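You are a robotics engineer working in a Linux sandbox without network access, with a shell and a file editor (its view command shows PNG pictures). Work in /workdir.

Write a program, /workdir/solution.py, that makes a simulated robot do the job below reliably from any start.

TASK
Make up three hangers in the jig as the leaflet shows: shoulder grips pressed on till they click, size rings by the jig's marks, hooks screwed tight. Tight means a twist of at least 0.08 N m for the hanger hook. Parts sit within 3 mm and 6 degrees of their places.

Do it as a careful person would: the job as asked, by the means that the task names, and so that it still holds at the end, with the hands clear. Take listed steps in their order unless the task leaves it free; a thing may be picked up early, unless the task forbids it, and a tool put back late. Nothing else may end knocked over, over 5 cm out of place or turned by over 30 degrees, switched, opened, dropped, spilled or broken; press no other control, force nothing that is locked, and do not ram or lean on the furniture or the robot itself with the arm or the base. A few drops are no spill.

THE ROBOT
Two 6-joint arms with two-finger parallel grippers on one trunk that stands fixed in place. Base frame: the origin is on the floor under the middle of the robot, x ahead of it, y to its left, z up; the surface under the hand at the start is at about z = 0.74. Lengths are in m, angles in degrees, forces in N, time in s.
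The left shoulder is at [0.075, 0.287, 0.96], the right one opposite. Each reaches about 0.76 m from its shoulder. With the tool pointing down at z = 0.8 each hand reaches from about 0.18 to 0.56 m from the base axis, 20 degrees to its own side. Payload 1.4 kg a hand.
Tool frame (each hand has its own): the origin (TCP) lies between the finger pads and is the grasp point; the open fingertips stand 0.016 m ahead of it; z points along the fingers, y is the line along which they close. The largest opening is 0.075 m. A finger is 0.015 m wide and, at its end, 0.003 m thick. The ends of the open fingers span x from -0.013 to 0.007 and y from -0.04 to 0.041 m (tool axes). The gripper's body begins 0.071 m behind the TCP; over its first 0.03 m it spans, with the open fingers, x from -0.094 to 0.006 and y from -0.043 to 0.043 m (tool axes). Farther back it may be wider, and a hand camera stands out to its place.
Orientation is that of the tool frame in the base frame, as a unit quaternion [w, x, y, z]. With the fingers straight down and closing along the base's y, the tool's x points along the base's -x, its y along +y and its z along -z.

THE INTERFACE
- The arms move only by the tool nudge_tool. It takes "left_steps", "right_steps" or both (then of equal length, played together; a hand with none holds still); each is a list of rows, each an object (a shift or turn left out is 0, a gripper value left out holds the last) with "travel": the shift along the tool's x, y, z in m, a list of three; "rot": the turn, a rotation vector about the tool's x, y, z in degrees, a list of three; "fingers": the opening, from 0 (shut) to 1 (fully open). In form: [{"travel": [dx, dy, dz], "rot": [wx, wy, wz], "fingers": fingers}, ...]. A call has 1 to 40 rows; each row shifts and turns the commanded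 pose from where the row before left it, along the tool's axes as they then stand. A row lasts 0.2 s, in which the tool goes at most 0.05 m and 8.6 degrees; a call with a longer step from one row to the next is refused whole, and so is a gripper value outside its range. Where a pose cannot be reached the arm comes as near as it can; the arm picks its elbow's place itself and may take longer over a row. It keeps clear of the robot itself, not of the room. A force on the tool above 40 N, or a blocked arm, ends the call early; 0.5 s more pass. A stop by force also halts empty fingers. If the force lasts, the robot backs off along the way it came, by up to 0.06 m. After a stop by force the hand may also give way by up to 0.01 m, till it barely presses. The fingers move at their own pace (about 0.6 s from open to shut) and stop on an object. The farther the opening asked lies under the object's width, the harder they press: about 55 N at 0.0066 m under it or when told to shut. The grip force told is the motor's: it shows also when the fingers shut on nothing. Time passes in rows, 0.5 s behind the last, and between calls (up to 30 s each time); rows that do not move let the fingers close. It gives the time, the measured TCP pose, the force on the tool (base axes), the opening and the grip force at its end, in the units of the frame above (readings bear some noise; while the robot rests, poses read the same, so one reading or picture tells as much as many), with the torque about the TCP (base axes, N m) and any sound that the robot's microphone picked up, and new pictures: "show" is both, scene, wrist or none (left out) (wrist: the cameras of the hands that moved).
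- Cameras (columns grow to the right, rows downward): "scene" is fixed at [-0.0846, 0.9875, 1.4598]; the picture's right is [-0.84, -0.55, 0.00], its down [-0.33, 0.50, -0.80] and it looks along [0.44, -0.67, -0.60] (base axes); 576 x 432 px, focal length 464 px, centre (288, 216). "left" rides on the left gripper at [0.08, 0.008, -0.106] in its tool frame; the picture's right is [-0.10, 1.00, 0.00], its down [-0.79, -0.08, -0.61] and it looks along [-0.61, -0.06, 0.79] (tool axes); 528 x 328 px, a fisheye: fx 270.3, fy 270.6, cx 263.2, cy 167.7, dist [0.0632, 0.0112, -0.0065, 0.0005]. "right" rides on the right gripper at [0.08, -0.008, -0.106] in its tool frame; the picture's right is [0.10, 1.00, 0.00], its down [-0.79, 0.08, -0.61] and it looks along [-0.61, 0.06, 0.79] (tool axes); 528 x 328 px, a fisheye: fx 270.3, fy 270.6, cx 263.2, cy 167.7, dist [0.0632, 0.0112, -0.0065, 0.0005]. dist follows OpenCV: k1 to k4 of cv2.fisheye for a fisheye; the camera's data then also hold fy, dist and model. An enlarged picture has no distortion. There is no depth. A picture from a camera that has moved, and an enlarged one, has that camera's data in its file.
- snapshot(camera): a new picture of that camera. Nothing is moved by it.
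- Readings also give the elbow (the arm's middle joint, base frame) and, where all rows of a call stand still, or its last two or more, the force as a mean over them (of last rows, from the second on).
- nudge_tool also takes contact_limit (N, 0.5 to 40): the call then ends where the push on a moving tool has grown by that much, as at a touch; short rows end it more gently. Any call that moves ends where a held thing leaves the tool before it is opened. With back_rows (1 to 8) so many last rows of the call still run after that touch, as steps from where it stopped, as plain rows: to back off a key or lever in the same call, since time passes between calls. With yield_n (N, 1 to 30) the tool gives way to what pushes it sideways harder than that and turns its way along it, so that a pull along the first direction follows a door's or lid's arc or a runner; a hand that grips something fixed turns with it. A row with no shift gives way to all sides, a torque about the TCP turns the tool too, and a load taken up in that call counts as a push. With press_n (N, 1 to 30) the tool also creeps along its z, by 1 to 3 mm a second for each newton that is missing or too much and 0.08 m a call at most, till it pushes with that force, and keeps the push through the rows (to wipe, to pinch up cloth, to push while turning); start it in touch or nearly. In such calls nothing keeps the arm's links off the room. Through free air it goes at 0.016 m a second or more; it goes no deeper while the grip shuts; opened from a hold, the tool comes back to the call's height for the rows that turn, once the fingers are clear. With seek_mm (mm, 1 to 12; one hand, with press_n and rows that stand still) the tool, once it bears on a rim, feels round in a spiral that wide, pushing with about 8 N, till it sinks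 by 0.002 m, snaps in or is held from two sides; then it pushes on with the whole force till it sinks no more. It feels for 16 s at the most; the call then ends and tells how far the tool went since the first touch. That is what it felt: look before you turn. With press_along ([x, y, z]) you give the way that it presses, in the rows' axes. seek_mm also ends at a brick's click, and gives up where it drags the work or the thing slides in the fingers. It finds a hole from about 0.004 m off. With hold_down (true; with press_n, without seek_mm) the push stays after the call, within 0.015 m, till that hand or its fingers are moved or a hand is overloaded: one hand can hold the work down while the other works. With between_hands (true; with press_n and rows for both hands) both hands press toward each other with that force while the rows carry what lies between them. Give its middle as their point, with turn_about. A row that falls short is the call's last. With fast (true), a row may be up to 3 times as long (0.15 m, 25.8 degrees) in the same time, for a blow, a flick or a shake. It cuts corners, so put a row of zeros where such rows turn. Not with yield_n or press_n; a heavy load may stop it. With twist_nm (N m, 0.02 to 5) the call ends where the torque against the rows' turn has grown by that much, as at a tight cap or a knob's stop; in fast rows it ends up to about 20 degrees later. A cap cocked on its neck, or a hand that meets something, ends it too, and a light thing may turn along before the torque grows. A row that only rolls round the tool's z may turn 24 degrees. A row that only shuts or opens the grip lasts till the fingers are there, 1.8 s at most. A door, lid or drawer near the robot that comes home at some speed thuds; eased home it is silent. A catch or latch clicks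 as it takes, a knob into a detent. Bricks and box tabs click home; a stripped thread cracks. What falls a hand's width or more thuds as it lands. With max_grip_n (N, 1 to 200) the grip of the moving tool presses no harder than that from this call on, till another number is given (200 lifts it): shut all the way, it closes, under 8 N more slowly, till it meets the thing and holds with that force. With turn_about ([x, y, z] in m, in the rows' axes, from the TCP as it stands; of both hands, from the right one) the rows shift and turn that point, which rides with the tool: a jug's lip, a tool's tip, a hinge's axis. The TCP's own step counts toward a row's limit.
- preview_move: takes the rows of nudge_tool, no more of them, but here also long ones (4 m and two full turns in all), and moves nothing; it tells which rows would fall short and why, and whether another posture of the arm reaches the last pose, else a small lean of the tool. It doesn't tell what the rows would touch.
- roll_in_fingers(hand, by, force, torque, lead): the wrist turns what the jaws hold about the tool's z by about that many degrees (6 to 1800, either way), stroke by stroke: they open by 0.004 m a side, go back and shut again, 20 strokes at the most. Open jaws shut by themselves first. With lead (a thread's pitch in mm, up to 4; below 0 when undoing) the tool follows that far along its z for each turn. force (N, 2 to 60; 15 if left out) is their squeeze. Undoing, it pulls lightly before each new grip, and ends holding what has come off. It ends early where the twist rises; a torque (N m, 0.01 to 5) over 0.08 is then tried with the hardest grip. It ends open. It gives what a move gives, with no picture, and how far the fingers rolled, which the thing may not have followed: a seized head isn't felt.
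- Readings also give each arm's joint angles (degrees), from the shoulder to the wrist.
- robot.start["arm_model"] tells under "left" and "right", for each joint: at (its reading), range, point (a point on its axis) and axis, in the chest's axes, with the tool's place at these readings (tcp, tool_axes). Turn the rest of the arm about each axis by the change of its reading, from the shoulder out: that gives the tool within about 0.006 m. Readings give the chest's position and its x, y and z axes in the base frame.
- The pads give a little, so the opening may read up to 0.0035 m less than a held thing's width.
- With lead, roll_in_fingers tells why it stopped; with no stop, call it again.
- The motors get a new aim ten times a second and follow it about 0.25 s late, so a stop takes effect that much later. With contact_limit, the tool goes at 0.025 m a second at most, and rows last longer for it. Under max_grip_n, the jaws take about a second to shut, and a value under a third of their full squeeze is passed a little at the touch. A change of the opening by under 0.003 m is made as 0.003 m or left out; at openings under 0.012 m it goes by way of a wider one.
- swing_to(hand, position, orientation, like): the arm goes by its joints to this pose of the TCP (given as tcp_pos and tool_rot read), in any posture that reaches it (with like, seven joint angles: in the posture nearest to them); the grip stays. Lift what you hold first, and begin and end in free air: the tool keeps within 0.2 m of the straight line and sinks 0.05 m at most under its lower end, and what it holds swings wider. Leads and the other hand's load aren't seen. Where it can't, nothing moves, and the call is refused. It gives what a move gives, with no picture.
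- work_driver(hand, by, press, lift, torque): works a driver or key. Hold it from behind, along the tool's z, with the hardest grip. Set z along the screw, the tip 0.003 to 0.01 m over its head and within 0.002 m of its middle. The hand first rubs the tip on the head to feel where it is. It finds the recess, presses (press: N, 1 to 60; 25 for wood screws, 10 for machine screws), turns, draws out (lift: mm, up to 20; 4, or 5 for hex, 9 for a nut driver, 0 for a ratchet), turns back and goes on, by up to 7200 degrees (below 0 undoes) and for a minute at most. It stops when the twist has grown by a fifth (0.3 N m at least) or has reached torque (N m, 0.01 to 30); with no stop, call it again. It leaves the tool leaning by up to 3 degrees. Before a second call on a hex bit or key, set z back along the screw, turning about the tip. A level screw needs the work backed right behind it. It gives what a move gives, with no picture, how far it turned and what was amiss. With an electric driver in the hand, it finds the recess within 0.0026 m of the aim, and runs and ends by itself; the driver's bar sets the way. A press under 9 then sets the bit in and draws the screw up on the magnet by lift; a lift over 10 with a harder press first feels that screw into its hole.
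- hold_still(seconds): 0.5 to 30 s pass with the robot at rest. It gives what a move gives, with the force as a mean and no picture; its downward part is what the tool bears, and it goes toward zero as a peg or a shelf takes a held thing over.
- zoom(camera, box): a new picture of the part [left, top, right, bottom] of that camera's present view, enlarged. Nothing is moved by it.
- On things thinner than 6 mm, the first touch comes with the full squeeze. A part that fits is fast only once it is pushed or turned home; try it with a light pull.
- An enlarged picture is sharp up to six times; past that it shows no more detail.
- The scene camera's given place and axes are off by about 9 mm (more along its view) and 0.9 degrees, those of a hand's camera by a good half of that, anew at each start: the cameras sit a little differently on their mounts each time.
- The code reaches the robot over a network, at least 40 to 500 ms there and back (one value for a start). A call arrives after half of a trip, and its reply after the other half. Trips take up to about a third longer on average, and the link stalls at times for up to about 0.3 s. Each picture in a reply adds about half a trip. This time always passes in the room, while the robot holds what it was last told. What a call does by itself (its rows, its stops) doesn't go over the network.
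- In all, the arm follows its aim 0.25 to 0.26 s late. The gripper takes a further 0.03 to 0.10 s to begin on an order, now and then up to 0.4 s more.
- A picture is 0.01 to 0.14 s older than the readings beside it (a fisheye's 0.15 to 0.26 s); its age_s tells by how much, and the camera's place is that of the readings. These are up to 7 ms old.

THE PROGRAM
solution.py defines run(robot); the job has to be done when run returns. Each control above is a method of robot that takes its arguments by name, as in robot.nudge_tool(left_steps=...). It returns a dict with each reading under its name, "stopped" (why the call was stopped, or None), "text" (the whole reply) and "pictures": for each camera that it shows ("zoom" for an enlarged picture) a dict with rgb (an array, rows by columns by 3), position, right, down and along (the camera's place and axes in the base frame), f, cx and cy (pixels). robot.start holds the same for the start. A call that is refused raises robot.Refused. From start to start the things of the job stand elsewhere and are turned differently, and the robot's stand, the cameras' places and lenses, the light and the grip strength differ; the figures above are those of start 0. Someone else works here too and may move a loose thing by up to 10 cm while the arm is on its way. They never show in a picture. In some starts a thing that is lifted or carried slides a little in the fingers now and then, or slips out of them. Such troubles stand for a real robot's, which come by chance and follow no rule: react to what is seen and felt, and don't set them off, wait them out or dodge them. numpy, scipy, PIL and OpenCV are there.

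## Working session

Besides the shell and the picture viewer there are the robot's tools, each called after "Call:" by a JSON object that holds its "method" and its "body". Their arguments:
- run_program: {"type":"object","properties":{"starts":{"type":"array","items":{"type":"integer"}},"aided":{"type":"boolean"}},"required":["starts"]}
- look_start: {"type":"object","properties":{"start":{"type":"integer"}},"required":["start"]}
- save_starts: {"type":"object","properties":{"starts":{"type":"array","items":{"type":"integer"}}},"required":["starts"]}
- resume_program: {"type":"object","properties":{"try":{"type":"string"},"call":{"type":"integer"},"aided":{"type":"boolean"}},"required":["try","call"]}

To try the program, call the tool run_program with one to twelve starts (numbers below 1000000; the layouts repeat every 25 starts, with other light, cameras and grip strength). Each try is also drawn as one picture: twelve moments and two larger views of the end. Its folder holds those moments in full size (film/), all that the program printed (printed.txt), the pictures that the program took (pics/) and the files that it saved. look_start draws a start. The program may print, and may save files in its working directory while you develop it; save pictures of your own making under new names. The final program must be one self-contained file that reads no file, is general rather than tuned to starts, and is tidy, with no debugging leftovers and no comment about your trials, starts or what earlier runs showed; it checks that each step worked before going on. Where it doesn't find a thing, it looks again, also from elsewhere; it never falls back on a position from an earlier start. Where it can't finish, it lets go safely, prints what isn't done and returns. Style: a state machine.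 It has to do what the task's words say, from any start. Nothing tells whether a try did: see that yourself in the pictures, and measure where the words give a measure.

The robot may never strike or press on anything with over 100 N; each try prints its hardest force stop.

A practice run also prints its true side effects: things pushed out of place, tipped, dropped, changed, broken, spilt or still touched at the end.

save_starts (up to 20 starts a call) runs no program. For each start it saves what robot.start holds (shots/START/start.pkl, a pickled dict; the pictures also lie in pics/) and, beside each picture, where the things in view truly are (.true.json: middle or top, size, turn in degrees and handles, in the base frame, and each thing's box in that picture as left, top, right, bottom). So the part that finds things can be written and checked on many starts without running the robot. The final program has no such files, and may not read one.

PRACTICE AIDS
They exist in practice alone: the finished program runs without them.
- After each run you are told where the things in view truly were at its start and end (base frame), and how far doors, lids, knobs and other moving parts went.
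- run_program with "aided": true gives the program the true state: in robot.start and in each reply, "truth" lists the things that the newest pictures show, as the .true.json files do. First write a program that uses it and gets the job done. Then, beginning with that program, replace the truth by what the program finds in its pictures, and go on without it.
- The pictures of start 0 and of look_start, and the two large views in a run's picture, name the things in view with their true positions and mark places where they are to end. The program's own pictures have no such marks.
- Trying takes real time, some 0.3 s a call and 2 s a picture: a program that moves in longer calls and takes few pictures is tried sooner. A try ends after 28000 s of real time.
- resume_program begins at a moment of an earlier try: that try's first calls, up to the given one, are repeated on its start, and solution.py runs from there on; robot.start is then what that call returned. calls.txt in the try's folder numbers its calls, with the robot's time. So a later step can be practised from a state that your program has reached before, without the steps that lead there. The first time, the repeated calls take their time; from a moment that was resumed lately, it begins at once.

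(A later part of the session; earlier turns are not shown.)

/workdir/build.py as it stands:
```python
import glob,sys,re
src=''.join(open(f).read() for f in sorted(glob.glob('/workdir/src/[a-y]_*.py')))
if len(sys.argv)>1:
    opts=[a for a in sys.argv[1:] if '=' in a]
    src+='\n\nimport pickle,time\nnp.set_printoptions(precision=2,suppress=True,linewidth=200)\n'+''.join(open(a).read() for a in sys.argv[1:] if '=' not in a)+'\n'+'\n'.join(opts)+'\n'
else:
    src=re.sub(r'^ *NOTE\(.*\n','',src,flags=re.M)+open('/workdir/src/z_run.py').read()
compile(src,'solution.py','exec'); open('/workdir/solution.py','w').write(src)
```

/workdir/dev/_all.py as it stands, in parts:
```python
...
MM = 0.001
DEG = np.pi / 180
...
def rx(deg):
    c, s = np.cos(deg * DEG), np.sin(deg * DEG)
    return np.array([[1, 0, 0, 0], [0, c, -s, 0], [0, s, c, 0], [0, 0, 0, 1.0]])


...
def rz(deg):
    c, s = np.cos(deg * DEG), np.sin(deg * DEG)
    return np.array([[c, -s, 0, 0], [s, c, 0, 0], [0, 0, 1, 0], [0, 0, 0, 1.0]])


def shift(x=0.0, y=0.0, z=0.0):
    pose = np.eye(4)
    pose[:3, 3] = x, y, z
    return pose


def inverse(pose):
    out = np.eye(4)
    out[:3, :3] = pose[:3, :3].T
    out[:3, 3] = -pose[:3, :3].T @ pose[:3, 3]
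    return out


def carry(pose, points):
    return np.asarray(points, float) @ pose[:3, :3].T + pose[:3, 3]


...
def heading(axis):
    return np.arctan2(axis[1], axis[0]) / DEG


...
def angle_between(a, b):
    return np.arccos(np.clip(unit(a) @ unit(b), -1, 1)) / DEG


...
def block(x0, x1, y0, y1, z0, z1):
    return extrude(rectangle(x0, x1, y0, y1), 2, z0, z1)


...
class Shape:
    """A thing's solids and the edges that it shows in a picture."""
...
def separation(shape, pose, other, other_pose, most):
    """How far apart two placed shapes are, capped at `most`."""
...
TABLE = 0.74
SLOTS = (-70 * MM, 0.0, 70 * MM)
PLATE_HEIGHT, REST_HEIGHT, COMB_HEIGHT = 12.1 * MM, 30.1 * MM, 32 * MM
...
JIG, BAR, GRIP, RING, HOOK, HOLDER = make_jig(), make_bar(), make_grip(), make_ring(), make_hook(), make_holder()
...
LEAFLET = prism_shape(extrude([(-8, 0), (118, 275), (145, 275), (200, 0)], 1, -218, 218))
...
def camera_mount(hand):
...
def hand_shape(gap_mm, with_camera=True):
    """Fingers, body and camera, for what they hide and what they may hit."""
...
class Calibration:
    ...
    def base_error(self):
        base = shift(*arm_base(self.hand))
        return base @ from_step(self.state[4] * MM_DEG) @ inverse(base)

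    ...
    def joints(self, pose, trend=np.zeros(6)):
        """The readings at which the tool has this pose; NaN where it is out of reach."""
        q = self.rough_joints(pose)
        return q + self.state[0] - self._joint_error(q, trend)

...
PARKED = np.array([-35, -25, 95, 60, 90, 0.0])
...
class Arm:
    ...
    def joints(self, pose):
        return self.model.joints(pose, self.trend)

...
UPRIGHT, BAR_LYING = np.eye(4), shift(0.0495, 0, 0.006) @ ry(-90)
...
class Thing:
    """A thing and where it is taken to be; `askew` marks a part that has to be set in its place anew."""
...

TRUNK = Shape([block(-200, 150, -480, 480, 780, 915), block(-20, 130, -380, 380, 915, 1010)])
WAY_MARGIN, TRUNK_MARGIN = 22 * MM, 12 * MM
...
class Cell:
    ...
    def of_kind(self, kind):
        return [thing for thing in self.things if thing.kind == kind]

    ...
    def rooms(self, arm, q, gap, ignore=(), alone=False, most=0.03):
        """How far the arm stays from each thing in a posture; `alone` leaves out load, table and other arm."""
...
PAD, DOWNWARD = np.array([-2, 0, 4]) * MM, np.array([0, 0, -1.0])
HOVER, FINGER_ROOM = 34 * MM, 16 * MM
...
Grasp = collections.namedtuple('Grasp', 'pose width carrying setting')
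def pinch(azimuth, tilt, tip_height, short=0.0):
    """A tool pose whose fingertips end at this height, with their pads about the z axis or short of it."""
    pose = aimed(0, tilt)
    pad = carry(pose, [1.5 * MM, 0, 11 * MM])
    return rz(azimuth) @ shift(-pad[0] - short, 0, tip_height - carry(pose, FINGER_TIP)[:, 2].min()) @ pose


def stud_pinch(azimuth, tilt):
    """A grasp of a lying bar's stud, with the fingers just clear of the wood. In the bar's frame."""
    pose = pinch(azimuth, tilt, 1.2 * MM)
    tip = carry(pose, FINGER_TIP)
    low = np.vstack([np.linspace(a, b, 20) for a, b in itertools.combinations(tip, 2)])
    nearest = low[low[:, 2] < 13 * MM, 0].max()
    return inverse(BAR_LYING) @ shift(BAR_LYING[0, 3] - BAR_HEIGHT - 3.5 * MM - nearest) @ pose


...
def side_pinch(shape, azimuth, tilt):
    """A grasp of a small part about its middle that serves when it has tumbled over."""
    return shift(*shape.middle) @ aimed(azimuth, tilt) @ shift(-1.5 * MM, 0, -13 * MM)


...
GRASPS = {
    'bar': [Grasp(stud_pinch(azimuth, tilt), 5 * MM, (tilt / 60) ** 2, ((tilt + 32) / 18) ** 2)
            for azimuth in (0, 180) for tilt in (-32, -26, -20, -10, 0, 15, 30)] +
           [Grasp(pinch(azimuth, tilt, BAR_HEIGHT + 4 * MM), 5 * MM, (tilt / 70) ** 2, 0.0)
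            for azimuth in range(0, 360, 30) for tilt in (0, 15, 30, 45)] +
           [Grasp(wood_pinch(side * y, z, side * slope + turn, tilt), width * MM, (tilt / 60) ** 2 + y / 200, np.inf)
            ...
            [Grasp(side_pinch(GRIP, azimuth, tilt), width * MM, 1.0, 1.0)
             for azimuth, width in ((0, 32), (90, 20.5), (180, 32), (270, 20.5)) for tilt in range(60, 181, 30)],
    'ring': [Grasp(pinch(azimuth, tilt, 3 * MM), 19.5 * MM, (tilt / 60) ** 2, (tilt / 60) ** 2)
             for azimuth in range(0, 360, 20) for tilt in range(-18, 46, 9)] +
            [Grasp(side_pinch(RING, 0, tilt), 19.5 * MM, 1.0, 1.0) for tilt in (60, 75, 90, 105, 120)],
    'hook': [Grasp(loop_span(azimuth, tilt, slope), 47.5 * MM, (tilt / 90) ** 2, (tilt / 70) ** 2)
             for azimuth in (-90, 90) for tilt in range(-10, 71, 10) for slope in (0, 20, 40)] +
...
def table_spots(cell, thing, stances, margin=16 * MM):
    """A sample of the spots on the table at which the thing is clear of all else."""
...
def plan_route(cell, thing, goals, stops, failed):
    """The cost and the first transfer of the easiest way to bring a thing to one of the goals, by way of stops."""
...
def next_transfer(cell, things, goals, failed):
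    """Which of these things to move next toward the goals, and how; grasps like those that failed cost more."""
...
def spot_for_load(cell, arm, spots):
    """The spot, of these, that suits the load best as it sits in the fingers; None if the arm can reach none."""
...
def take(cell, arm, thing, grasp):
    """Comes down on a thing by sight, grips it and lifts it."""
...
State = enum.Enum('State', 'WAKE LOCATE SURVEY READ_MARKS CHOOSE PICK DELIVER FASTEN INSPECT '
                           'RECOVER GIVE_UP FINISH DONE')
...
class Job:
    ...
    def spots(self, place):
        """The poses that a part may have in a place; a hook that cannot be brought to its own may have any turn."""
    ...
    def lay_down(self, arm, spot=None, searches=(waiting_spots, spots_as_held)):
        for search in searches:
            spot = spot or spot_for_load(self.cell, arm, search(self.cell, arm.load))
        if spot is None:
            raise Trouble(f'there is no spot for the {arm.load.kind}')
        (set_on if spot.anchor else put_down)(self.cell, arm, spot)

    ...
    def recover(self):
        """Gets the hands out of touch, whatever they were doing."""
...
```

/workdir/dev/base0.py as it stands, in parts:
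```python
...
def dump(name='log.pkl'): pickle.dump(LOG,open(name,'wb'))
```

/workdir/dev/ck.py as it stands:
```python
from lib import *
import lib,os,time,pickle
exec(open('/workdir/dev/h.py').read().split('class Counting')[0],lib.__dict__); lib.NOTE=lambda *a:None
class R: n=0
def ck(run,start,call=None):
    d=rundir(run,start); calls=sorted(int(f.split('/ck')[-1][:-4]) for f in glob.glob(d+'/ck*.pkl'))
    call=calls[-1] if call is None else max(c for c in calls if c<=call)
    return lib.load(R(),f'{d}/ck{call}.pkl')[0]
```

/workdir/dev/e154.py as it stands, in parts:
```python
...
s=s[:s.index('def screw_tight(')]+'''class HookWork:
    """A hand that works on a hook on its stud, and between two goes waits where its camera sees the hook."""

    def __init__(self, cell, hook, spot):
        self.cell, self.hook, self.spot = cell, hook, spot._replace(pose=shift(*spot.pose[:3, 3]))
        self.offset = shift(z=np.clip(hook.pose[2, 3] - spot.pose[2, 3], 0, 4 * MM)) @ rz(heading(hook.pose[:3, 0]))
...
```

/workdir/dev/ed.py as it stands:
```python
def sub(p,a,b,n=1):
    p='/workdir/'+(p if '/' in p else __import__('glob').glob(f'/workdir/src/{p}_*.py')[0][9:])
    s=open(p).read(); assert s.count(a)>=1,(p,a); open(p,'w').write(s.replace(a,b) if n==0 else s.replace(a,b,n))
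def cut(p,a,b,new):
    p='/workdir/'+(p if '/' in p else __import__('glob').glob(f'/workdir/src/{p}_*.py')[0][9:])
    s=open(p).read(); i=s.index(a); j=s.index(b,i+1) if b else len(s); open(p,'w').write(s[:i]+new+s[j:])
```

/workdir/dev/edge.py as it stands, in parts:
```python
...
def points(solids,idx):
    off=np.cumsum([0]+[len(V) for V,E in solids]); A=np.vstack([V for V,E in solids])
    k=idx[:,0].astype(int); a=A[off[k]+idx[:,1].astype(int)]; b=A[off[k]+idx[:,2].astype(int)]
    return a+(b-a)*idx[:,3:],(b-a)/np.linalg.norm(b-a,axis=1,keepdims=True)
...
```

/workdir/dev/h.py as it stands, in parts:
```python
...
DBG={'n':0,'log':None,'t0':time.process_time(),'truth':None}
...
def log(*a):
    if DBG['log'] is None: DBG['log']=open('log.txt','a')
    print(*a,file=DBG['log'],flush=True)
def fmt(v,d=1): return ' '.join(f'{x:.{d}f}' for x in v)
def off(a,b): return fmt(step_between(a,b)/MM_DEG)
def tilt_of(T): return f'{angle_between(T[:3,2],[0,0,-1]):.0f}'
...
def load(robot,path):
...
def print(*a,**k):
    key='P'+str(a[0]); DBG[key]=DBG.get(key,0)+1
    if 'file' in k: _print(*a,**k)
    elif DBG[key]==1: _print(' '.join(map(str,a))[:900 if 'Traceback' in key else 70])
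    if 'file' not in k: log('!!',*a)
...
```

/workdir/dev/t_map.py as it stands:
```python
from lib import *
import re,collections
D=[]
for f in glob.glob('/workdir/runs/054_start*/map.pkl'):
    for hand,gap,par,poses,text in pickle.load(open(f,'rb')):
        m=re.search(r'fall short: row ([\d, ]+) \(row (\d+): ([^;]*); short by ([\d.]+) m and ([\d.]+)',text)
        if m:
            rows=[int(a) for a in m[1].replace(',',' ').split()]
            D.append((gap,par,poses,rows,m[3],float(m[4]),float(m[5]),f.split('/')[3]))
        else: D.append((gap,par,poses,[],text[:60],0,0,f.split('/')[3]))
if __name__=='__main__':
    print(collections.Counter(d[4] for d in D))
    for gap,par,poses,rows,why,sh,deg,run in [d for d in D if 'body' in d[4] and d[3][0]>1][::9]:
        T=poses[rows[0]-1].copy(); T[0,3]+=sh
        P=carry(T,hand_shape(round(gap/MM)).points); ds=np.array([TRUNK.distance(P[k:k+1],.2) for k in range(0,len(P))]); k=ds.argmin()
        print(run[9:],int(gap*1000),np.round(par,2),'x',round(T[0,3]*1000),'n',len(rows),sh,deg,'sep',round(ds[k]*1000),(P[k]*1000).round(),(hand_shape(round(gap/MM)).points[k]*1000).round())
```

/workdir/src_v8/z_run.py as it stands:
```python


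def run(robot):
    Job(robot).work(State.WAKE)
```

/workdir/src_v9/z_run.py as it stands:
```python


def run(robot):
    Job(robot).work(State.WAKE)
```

View /workdir/m.png

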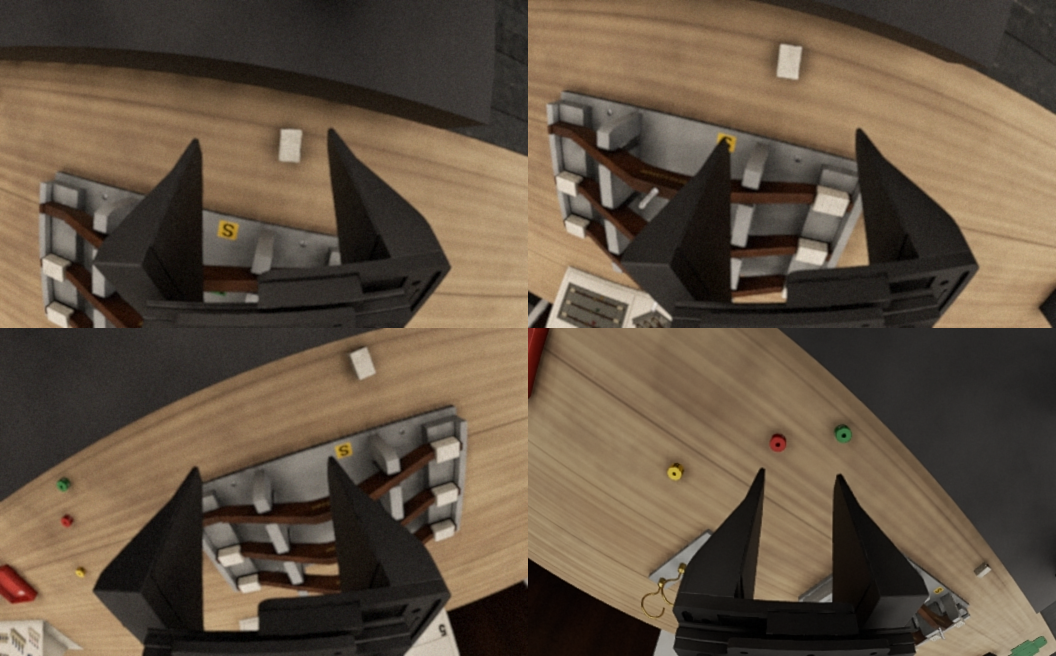

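```bash
cd /workdir/dev && cat > t_map2.py <<'E'
from t_map import *
pts=[]
for gap,par,poses,rows,why,sh,deg,run in D:
    if rows and rows[0]<=1: continue
    if rows and 'body' not in why: continue
    T=poses[rows[0]-1].copy() if rows else poses[-1].copy(); T[0,3]+=sh
    H=hand_shape(round(gap/MM)); P=carry(T,H.points); cam=(H.points[:,0]>0.012)
    pts.append(np.c_[P*1000,cam][P[:,0]<0.2])
P=np.vstack(pts); ims=[]
for lo,hi in ((-100,200),(220,380),(400,700)):
    im=np.full((640,420,3),255,np.uint8)
    for x in range(0,201,25): cv2.line(im,(2*x,0),(2*x,640),(220,220,220)); cv2.putText(im,str(x),(2*x,12),0,.35,(0,0,0))
    for z in range(750,1051,25): cv2.line(im,(0,2*(1050-z)),(420,2*(1050-z)),(220,220,220)); cv2.putText(im,str(z),(0,2*(1050-z)),0,.35,(0,0,0))
    for c,col in ((1,(0,0,255)),(0,(255,0,0))):
        m=(P[:,1]>lo)&(P[:,1]<hi)&(P[:,3]==c)&(P[:,2]<1049)&(P[:,2]>731)&(P[:,0]>0); im[(2*(1050-P[m,2])).astype(int),(2*P[m,0]).astype(int)]=col
    ims.append(im)
cv2.imwrite('/workdir/m.png',np.hstack(ims))
E
python3 t_map2.py 2>&1 | tail -3
```

```text
(no output)
```

View /workdir/m.png

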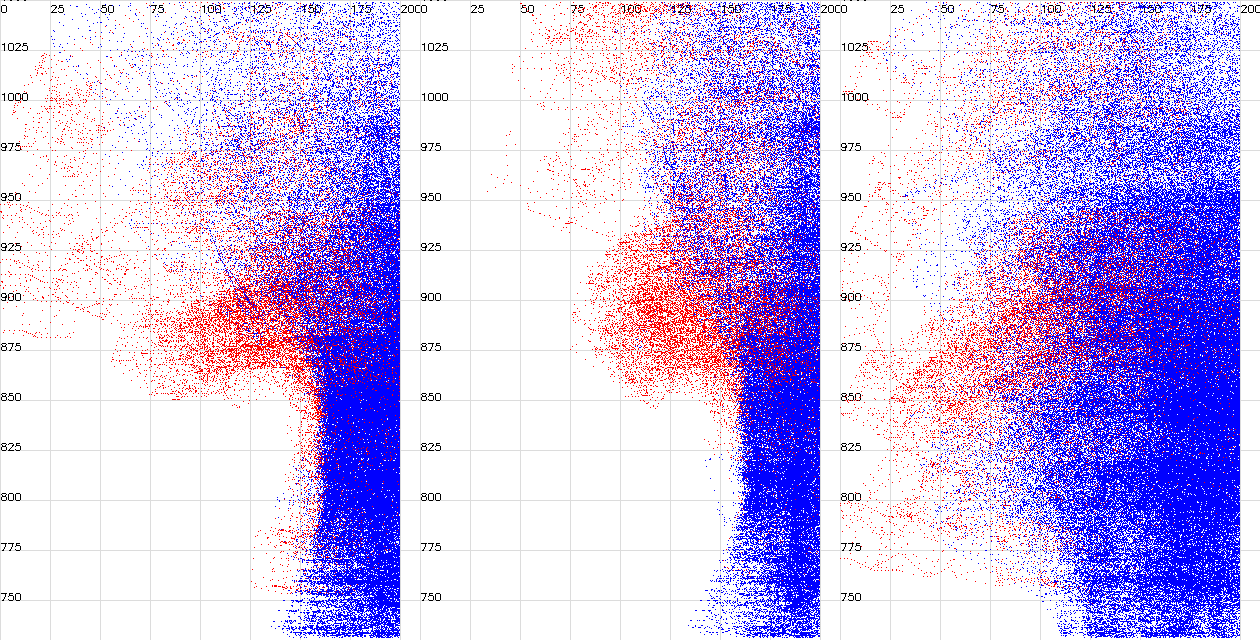

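```bash
cd /workdir/dev && cat > t_map3.py <<'E'
from t_map import *
from scipy.optimize import least_squares
S=[]
for gap,par,poses,rows,why,sh,deg,run in D:
    if rows and (rows[0]<=1 or 'body' not in why): continue
    T=poses[rows[0]-1].copy() if rows else poses[-1].copy(); T[0,3]+=sh
    S.append((gap,par,T,bool(rows),deg))
def box(P,lo,hi):
    d=np.maximum(np.array(lo)-P,P-np.array(hi)); return np.linalg.norm(np.maximum(d,0),axis=-1)+np.minimum(d.max(-1),0)
C=camera_mount('left')
cube=np.array(list(itertools.product(np.linspace(-1,1,4),repeat=3)))
HP=[carry(T,hand_shape(round(g/MM),False).points)*1000 for g,_,T,_,_ in S]; HP=[P[P[:,0]<P[:,0].min()+70] for P in HP]
def parts(p):
    X,Z0,Z1,Y,R,a,b,c,cz,cy=p; out=[]
    cam=carry(C,(cube*[a,b,c]+[0,cy,cz])*MM); stick=np.linspace(cam.mean(0),[-.02,0.0,-.135],12)
    for (g,par,T,lim,_),P in zip(S,HP):
        row=[]
        for Q,r in ((P,0),(carry(T,cam)*1000,0),(carry(T,stick)*1000,4)):
            row+=[box(Q,[-300,-Y,Z0],[X,Y,Z1]).min()-r, (np.hypot(Q[:,0]-60,Q[:,1]-300)-R+np.maximum(Q[:,2]-1010,0)).min()-r]
        out.append(row)
    return np.array(out)
lim=np.array([s[3] for s in S])
def res(p):
    d=parts(p).min(1); return np.where(lim,d,np.minimum(d,0))
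r=least_squares(res,[160,775,865,450,50,12,12,12,-12,0],loss='soft_l1',f_scale=2,diff_step=1e-3); print(r.x.round(1)); e=res(r.x); print(np.percentile(e,[0,2,10,50,90,98,100]).round(1))
pp=parts(r.x); k=pp.argmin(1)
for j in range(6): m=lim&(k==j); print(j,m.sum(),np.percentile(e[m],[0,10,50,90,100]).round(1) if m.any() else '')
for i in np.argsort(-e)[:12]: print(S[i][0],np.round(S[i][1],2),round(S[i][2][0,3]*1000),pp[i].round(),S[i][4])
pickle.dump(S,open('limits.pkl','wb'))
E
time python3 t_map3.py
```

```text
[161.2 787.5 865.3 434.3  55.   11.9   4.1  10.7 -20.    0.2]
[-21.1 -11.6  -3.6   0.    2.5   6.5  14. ]
0 403 [-21.1  -4.9   0.2   2.9  10. ]
1 7 [-5.2 -3.1  4.  11.9 13.3]
2 148 [-2.6 -1.4  0.   1.6  4.6]
3 35 [-16.  -12.   -1.5   8.4  14. ]
4 5 [-2.5 -2.5  0.7  1.6  1.9]
5 0 
0.048 [ 19.85 -14.69  21.93   0.3    0.85] 206 [ 25.  74. 103.  14. 109.  19.] 0.0
0.075 [-106.05   10.35    0.      0.27    0.9 ] 190 [ 17.  13. 139. 116. 149.  99.] 0.0
0.048 [2.78 5.43 0.   0.22 0.78] 197 [16. 65. 22. 12. 28. 23.] 0.0
0.048 [-37.65  16.87   0.     0.36   0.9 ] 168 [ 21.  11. 119.  72. 125.  66.] 0.0
0.075 [ 6.38 44.36  0.    0.23  0.88] 247 [60. 44. 26. 11. 29. 22.] 0.0
0.048 [-53.93 -10.25   0.     0.3    0.92] 155 [ 40.  11. 181.  54. 183.  71.] 0.0
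0.036 [-86.99  -7.91 -23.44   0.06   0.87] 184 [ 10. 194. 114. 117. 118. 128.] 0.0
0.075 [ 11.32 -21.4    0.     0.31   0.89] 164 [ 10.  39. 161.  23. 153.  31.] 0.0
0.048 [23.41  2.76 22.27  0.29  0.84] 247 [ 52. 101.  70.   9.  80.  17.] 0.0
0.075 [-22.93  39.33 -10.92   0.51   0.75] 179 [  8. 102. 102. 182.  71. 156.] 0.0
0.036 [-43.73  26.77 -23.04   0.51   0.75] 187 [  8. 104. 126. 206.  61. 150.] 0.0
0.048 [-6.81 36.45  0.    0.29  0.89] 280 [100.  94.  64.   7.  68.  18.] 0.0
real	0m13.853s
user	0m13.883s
sys	0m0.104s
```

```bash
cd /workdir/dev && cat > t_near.py <<'E'
from ck import *
TRUE={102:None}
def scene(run,start,dx=0.0):
    job=ck(run,start,700); cell=job.cell
    J=JIGS[start%25]; frame=cell.jig.pose@inverse(shift(*J,TABLE))   # true -> world
    cell.jig.pose=frame@shift(0.395+dx,0.22,TABLE)
    cell.furniture=[(LEAFLET,cell.jig.pose@shift(0.2))]
    cell.things=[Thing('bar',cell.jig.pose@shift(x,0,REST_HEIGHT)) for x in SLOTS]
    for arm in cell.arms: arm.q=PARKED.copy(); arm.load=None
    return job,cell,frame
JIGS={2:(0.445,0.22),5:(0.445,0.22),6:(0.445,0.22),8:(0.445,0.22),10:(0.445,0.22),11:(0.445,0.22)}
if __name__=='__main__':
    import re
    for s in (102,105,106,108,110,111,113,118,120,121,126,134):
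        job=ck(49,s,700); c=job.cell
        print(s,c.jig.pose[:2,3].round(3),round(heading(c.jig.pose[:3,0]),1),[ (a.model.state[0].round(1),a.model.state[4].round(1)) for a in c.arms[:1]])
E
python3 t_near.py; grep -o "truly, at the end.\{0,260\}" ../runs/049_start1*/printed.txt | head -3; ls ../runs/049_start102 | grep -v "jpg\|^ck"; cat ../runs/049_start102/printed.txt | head
```

```text
102 [0.45 0.34] 1.1 [(array([-0.6,  0.2,  0.4, -3.9, -1.6, -1. ]), array([-61.7,  15.5,   0.2,   0.1,  -1. ,   1. ]))]
105 [0.53 0.21] 3.3 [(array([-1. , -0. , -0.3,  4.4,  2.3, -3.5]), array([  1.9, -39.1,  -7.4,   0.2,  -0.9,   1.7]))]
106 [0.47 0.23] 0.2 [(array([-0.1,  0.3,  0.3,  0.1,  0.1, -0.1]), array([-24.4,   3.3,  -0.6,   0.1,  -0.8,   0.1]))]
108 [0.42 0.32] -1.2 [(array([0.4, 0.1, 0.1, 0.3, 0.4, 1.2]), array([-21.6,  11.4,  -1.5,  -0.1,  -0.9,  -0.8]))]
110 [0.46 0.22] -0.7 [(array([ 0.4,  0.7, -0. , -0.8,  1.4,  0.5]), array([-34.8,   3.4,   0.4,  -0. ,  -0.9,  -0.6]))]
111 [0.47 0.23] -5.4 [(array([ 1.8, -0. , -0.2, -0.7, -1.3,  5.7]), array([-19.7,  51.7,  -1.2,   0.1,  -0.5,  -3.2]))]
113 [0.53 0.23] 3.2 [(array([-1.2,  0.7, -0. ,  2. ,  0.1, -3.4]), array([-15.2, -21.4,  -1.1,   0.2,  -0.9,   2.1]))]
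118 [0.44 0.23] 1.1 [(array([-0.5,  0.4,  0.4,  4.1, -1.4, -1. ]), array([10. , -1.1, -4.4, -0.2, -1.3,  0.8]))]
120 [0.48 0.21] -0.5 [(array([0.1, 0.7, 0.3, 2.7, 0.7, 0.2]), array([-1.8, -4. , -3.3,  0. , -1.5, -0.2]))]
121 [0.48 0.33] 1.4 [(array([-0.6,  0.2, -0.4,  2.5, -1. , -1.5]), array([-8. , -2.7, -3.2,  0.1, -0.6,  1.1]))]
126 [0.59 0.08] 2.3 [(array([-0.9,  0.5, -1.1,  4.5, -0.7, -2.3]), array([  5.6, -12.8,  -4.2,   0.1,  -0.6,   1.6]))]
134 [0.59 0.17] -0.2 [(array([-0.2,  0.2,  0.1,  3.4, -1.6, -0.1]), array([ 8.1,  5. , -2.2,  0. , -0.6,  0.3]))]
calls.txt
film
film.png
lens.pkl
log.txt
pics
printed.txt
solution.py
things.pkl
All three hangers are made up.
calls 1884 cpu 308 done 15 MB 154
```

```bash
cd /workdir/dev && cat > t_near.py <<'E'
from ck import *
import multiprocessing as mp
def scene(start,jx=0.395):
    job=ck(49,start,700); cell=job.cell
    frame=cell.arms[0].model.base_error(); frame=shift(*carry(frame,[jx,0.22,TABLE])[:2],TABLE)@rz(heading(frame[:3,0]))@shift(-jx,-0.22,-TABLE)
    cell.jig.pose=frame@shift(jx,0.22,TABLE)
    cell.furniture=[(LEAFLET,cell.jig.pose@shift(0.2))]
    cell.things=[Thing('bar',cell.jig.pose@shift(x,0,REST_HEIGHT)) for x in SLOTS]
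    for arm in cell.arms: arm.q=PARKED.copy(); arm.load=None
    return job,cell,frame
CASES=[('grip',.206,.3,-173+90),('grip',.206,.3,7),('grip',.21,.165,153+90),('grip',.195,.3,90),('grip',.195,.3,0),('grip',.195,.14,45),('grip',.195,.22,90),('grip',.195,.38,120),('ring',.207,-.157,0),('ring',.19,-.3,0),('ring',.195,.3,0)]
def one(start):
    job,cell,frame=scene(start); bars=list(cell.things); out=[]
    for p in job.places[:3]: p.thing=bars[p.slot]
    for kind,x,y,turn in CASES:
        t=Thing(kind,frame@shift(x,y,TABLE)@rz(turn)); cell.things=bars+[t]
        place=[p for p in job.places if p.kind==kind][-1]
        try:
            tr=next_transfer(cell,[t],job.spots(place),[]); T=t.pose@tr.grasp.pose
            out.append(f'{tr.arm.hand[0]}{"F" if tr.final else "r"} w{tr.grasp.width/MM:.0f} t{angle_between(T[:3,2],DOWNWARD):.0f} l{abs(np.arcsin(T[2,1]))/DEG:.0f}'.ljust(16))
        except Trouble: out.append('--'.ljust(16))
    return f'{start} '+''.join(out)
if __name__=='__main__':
    print('    '+''.join(f'{k[0]}{x} {y} {t}'.replace('0.','.').ljust(16) for k,x,y,t in CASES))
    with mp.Pool(4) as p: print('\n'.join(p.map(one,(102,105,106,108,110,111,113,118,120,126))))
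E
nproc; time python3 t_near.py; python3 - <<'E'
from ed import *
sub('g',"TRUNK = Shape([block(-200, 150, -480, 480, 780, 915), block(-20, 130, -380, 380, 915, 1010)])",
 "TRUNK = Shape([block(-200, 150, -445, 445, 780, 864), block(-20, 120, -380, 380, 864, 1010)])")
E
time python3 t_near.py
```

```text
2
    g.206 .3 -83    g.206 .3 7      g.21 .165 243   g.195 .3 90     g.195 .3 0      g.195 .14 45    g.195 .22 90    g.195 .38 120   r.207 -.157 0   r.19 -.3 0      r.195 .3 0      
102 --              --              lF w32 t20 l0   --              --              --              --              --              lF w20 t45 l0   --              --              
105 lF w32 t2 l0    lF w20 t2 l0    lF w32 t14 l0   --              --              --              --              --              lF w20 t45 l0   --              lF w20 t18 l0   
106 --              lF w20 t20 l0   lF w32 t20 l0   --              --              --              --              --              lF w20 t45 l0   --              --              
108 --              lF w20 t14 l0   lF w32 t20 l0   --              --              --              --              --              lF w20 t45 l0   --              --              
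110 --              --              lF w32 t20 l0   --              --              --              --              --              lF w20 t45 l0   --              --              
111 --              lF w20 t14 l0   --              --              --              --              --              --              lF w20 t9 l0    rr w20 t18 l0   --              
113 --              lF w20 t2 l0    lF w32 t14 l0   --              --              --              --              --              lF w20 t45 l0   --              --              
118 lF w32 t2 l0    lF w20 t2 l0    lF w32 t14 l0   --              --              rF w20 t34 l0   rF w32 t28 l0   --              lF w20 t36 l0   rr w20 t18 l0   lF w20 t18 l0   
120 lF w32 t2 l0    lF w20 t2 l0    lF w32 t14 l0   --              --              rr w20 t20 l0   rF w32 t22 l0   --              lF w20 t9 l0    rr w20 t18 l0   lF w20 t18 l0   
126 --              lF w20 t8 l0    lF w32 t20 l0   --              --              --              --              --              lF w20 t45 l0   --              --              
    g.206 .3 -83    g.206 .3 7      g.21 .165 243   g.195 .3 90     g.195 .3 0      g.195 .14 45    g.195 .22 90    g.195 .38 120   r.207 -.157 0   r.19 -.3 0      r.195 .3 0      
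102 --              --              lF w32 t20 l0   --              --              lF w20 t20 l0   --              --              lF w20 t18 l0   --              --              
105 lF w32 t2 l0    lF w20 t2 l0    lF w32 t2 l0    --              --              lF w32 t14 l0   --              lF w32 t8 l0    lF w20 t18 l0   --              lF w20 t18 l0   
106 rr w32 t52 l0   lF w20 t20 l0   lF w32 t2 l0    --              --              lF w20 t20 l0   --              --              lF w20 t18 l0   rr w20 t18 l0   lF w20 t18 l0   
108 --              lF w20 t14 l0   lF w32 t2 l0    --              --              lF w20 t14 l0   --              --              lF w20 t18 l0   --              lF w20 t18 l0   
110 --              rF w20 t46 l0   lF w32 t8 l0    --              --              lF w20 t20 l0   --              --              lF w20 t18 l0   --              lF w20 t18 l0   
111 --              lF w20 t14 l0   lF w32 t8 l0    --              --              lF w20 t14 l0   --              --              lF w20 t9 l0    rr w20 t18 l0   lF w20 t18 l0   
113 rF w32 t46 l0   lF w20 t2 l0    lF w32 t2 l0    --              --              lF w32 t14 l0   --              lF w32 t14 l0   lF w20 t18 l0   --              lF w20 t18 l0   
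118 lF w32 t2 l0    lF w20 t2 l0    lF w32 t2 l0    rF w32 t46 l0   rF w20 t46 l0   lF w20 t14 l0   rF w32 t22 l0   lF w32 t8 l0    lF w20 t18 l0   rr w20 t9 l0    lF w20 t18 l0   
120 lF w32 t2 l0    lF w20 t2 l0    lF w32 t2 l0    rF w32 t40 l0   rF w20 t46 l0   lF w20 t14 l0   rF w32 t22 l0   lF w32 t8 l0    lF w20 t9 l0    rr w20 t18 l0   lF w20 t18 l0   
126 rr w32 t46 l0   lF w20 t8 l0    lF w32 t2 l0    --              --              lF w20 t20 l0   --              lF w32 t14 l0   lF w20 t18 l0   --              lF w20 t18 l0   
real	1m29.732s
user	2m42.737s
sys	0m4.994s

real	0m51.684s
user	1m33.117s
sys	0m2.746s
```

```bash
cd /workdir/dev && python3 - <<'E'
from ed import *
sub('h',"""def stud_pinch(azimuth, tilt):""","""def leaning_grasp(azimuth, tilt, lean, tip_height, width):
    \"\"\"A grasp that leans toward one finger, to fetch a small part out of a narrow place.\"\"\"
    pose = rz(azimuth) @ shift(z=tip_height) @ rx(lean) @ shift(z=-tip_height) @ pinch(0, tilt, tip_height)
    return Grasp(pose, width, 1.0 + abs(lean) / 30, np.inf)


def stud_pinch(azimuth, tilt):""")
sub('h',"""             for azimuth, width in ((0, 32), (90, 20.5), (180, 32), (270, 20.5)) for tilt in range(60, 181, 30)],
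""","""             for azimuth, width in ((0, 32), (90, 20.5), (180, 32), (270, 20.5)) for tilt in range(60, 181, 30)] +
            [leaning_grasp(azimuth + turn, tilt, side * lean, tip * MM, width * MM)
             for azimuth, lean, tip, width in ((0, 9, 8, 32), (0, 16, 7.5, 32), (90, 12, 6.5, 20.5), (90, 22, 8, 20.5))
             for turn in (0, 180) for side in (-1, 1) for tilt in (-10, 5, 20)],
""")
sub('h',"""            [Grasp(side_pinch(RING, 0, tilt), 19.5 * MM, 1.0, 1.0) for tilt in (60, 75, 90, 105, 120)],
""","""            [Grasp(side_pinch(RING, 0, tilt), 19.5 * MM, 1.0, 1.0) for tilt in (60, 75, 90, 105, 120)] +
            [leaning_grasp(azimuth, 0, lean, 6 * MM, 19.5 * MM) for azimuth in range(0, 360, 20) for lean in (-16, 16)],
""")
E
time python3 t_near.py
```

```text
    g.206 .3 -83    g.206 .3 7      g.21 .165 243   g.195 .3 90     g.195 .3 0      g.195 .14 45    g.195 .22 90    g.195 .38 120   r.207 -.157 0   r.19 -.3 0      r.195 .3 0      
102 lr w32 t13 l9   lr w20 t16 l12  lF w32 t20 l0   --              lr w20 t24 l22  lF w20 t20 l0   --              lr w20 t24 l22  lF w20 t18 l0   --              lr w20 t16 l16  
105 lF w32 t2 l0    lF w20 t2 l0    lF w32 t2 l0    lr w32 t13 l9   lr w20 t16 l12  lF w32 t14 l0   lr w32 t19 l16  lF w32 t8 l0    lF w20 t18 l0   --              lF w20 t18 l0   
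106 rr w32 t52 l0   lF w20 t20 l0   lF w32 t2 l0    lr w32 t19 l16  lr w20 t16 l12  lF w20 t20 l0   lr w32 t19 l16  lr w32 t13 l9   lF w20 t18 l0   rr w20 t18 l0   lF w20 t18 l0   
108 lr w32 t13 l9   lF w20 t14 l0   lF w32 t2 l0    lr w32 t19 l16  lr w20 t16 l12  lF w20 t14 l0   lr w32 t19 l16  lr w32 t13 l9   lF w20 t18 l0   rr w20 t16 l16  lF w20 t18 l0   
110 lr w32 t13 l9   rF w20 t46 l0   lF w32 t8 l0    lr w32 t19 l16  lr w20 t13 l12  lF w20 t20 l0   lr w32 t19 l16  lr w32 t13 l9   lF w20 t18 l0   rr w20 t16 l16  lF w20 t18 l0   
111 lr w32 t13 l9   lF w20 t14 l0   lF w32 t8 l0    lr w32 t17 l16  lr w20 t13 l12  lF w20 t14 l0   lr w32 t19 l16  lr w32 t19 l16  lF w20 t9 l0    rr w20 t18 l0   lF w20 t18 l0   
113 rF w32 t46 l0   lF w20 t2 l0    lF w32 t2 l0    lr w32 t10 l9   lr w20 t16 l12  lF w32 t14 l0   lr w32 t19 l16  lF w32 t14 l0   lF w20 t18 l0   rr w20 t16 l16  lF w20 t18 l0   
118 lF w32 t2 l0    lF w20 t2 l0    lF w32 t2 l0    rF w32 t46 l0   rF w20 t46 l0   lF w20 t14 l0   rF w32 t22 l0   lF w32 t8 l0    lF w20 t18 l0   rr w20 t9 l0    lF w20 t18 l0   
120 lF w32 t2 l0    lF w20 t2 l0    lF w32 t2 l0    rF w32 t40 l0   rF w20 t46 l0   lF w20 t14 l0   rF w32 t22 l0   lF w32 t8 l0    lF w20 t9 l0    rr w20 t18 l0   lF w20 t18 l0   
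126 rr w32 t46 l0   lF w20 t8 l0    lF w32 t2 l0    lr w32 t13 l9   lr w20 t16 l12  lF w20 t20 l0   lr w32 t10 l9   lF w32 t14 l0   lF w20 t18 l0   rr w20 t16 l16  lF w20 t18 l0   
real	1m14.001s
user	2m12.632s
sys	0m5.014s
```

```bash
cd /workdir/dev && cat > t_map4.py <<'E'
from lib import *
S=pickle.load(open('limits.pkl','rb')); rows=[]
for gap,par,T,lim,deg in S:
    if lim: rows.append((separation(hand_shape(round(gap/MM)),T,TRUNK,shift(TRUNK_MARGIN),.05)/MM,gap,np.round(par,2),round(T[0,3]*1000)))
rows.sort(key=lambda r:-r[0]); print(np.percentile([r[0] for r in rows],[0,10,50,90,97,100]).round(1))
for r in rows[:12]: print(round(r[0],1),*r[1:])
E
python3 t_map4.py; cat > xnear.py <<'E'
# relay the parts nearest the robot, then try leaning grasps on others
def PEEK(tag,a):
    if tag!='state' or a[1] is not State.CHOOSE or not a[0].marks or 'near' in DBG: return
    DBG['near']=1; job=a[0]; cell=job.cell
    def relay(thing,only=None):
        keep=GRASPS[thing.kind]
        if only: GRASPS[thing.kind]=[g for g in keep if only(g)]
        try:
            goals=[s for s in table_spots(cell,thing,[(UPRIGHT,0.0)],0.025) if (inverse(cell.jig.pose)@s.pose)[0,3]>-0.16][:300]
            c,t=plan_route(cell,thing,goals,[],[])
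            if not t: log('NEAR no plan',thing.kind,fmt(thing.middle,3)); return
            T=thing.pose@t.grasp.pose; q=t.arm.model.joints(T)
            log('NEAR',thing.kind,fmt(thing.middle,3),t.arm.hand,f'c{c:.1f} w{t.grasp.width/MM:.0f} tilt {tilt_of(T)} lean {np.arcsin(T[2,1])/DEG:.0f} q',fmt(q,0),'rooms',fmt(np.sort(cell.rooms(t.arm,q,t.grasp.width+FINGER_ROOM,[thing],True))[:3]/MM),'call',cell.robot.n)
            take(cell,t.arm,thing,t.grasp)
            log('  HOLD',off(inverse(t.grasp.pose),t.arm.hold))
            job.lay_down(t.arm,spot_for_load(cell,t.arm,[t.spot]))
            log('NEAR ok',fmt(thing.middle,3))
        except Trouble as e: log('NEAR trouble',e); job.recover()
        finally: GRASPS[thing.kind]=keep
    x=lambda t:(inverse(cell.jig.pose)@t.pose)[0,3]
    grips=sorted(cell.of_kind('grip'),key=x); rings=sorted(cell.of_kind('ring'),key=x)
    for g in grips[:2]: relay(g)
    relay(rings[0])
    lean=lambda g:abs(np.arcsin(g.pose[2,1]))/DEG if np.isinf(g.setting) else 0
    relay(grips[2],lambda g:g.width>0.03 and lean(g)>14)
    relay(grips[3],lambda g:g.width<0.03 and lean(g)>20)
    relay(grips[4],lambda g:g.width>0.03 and 5<lean(g)<14)
    relay(rings[1],lambda g:lean(g)>14)
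    raise Stop
E
cd .. && python3 build.py dev/h.py dev/xnear.py
```

```text
[-69.4 -27.   -4.6   1.1   2.6  18.9]
18.9 0.075 [-0.58  8.45  0.    0.28  0.95] 175
5.0 0.075 [-95.76  25.67  23.13   0.13   0.75] 205
5.0 0.075 [ 11.32 -21.4    0.     0.31   0.89] 164
4.4 0.036 [-126.21   15.5     0.      0.      0.78] 239
4.3 0.075 [-122.67   16.12    0.      0.01    0.78] 252
4.2 0.036 [-127.9    14.47    0.      0.02    0.78] 243
3.9 0.075 [-97.49  21.91   0.     0.16   0.75] 236
3.5 0.048 [-108.46   34.45    0.      0.04    0.75] 225
3.4 0.036 [-122.29   13.39    0.      0.15    0.78] 241
3.2 0.036 [-45.   -25.9    0.     0.29   0.82] 189
3.2 0.075 [-98.22  35.09   0.     0.02   0.75] 233
3.1 0.048 [ 84.32  37.14 -15.12   0.41   0.75] 202
```

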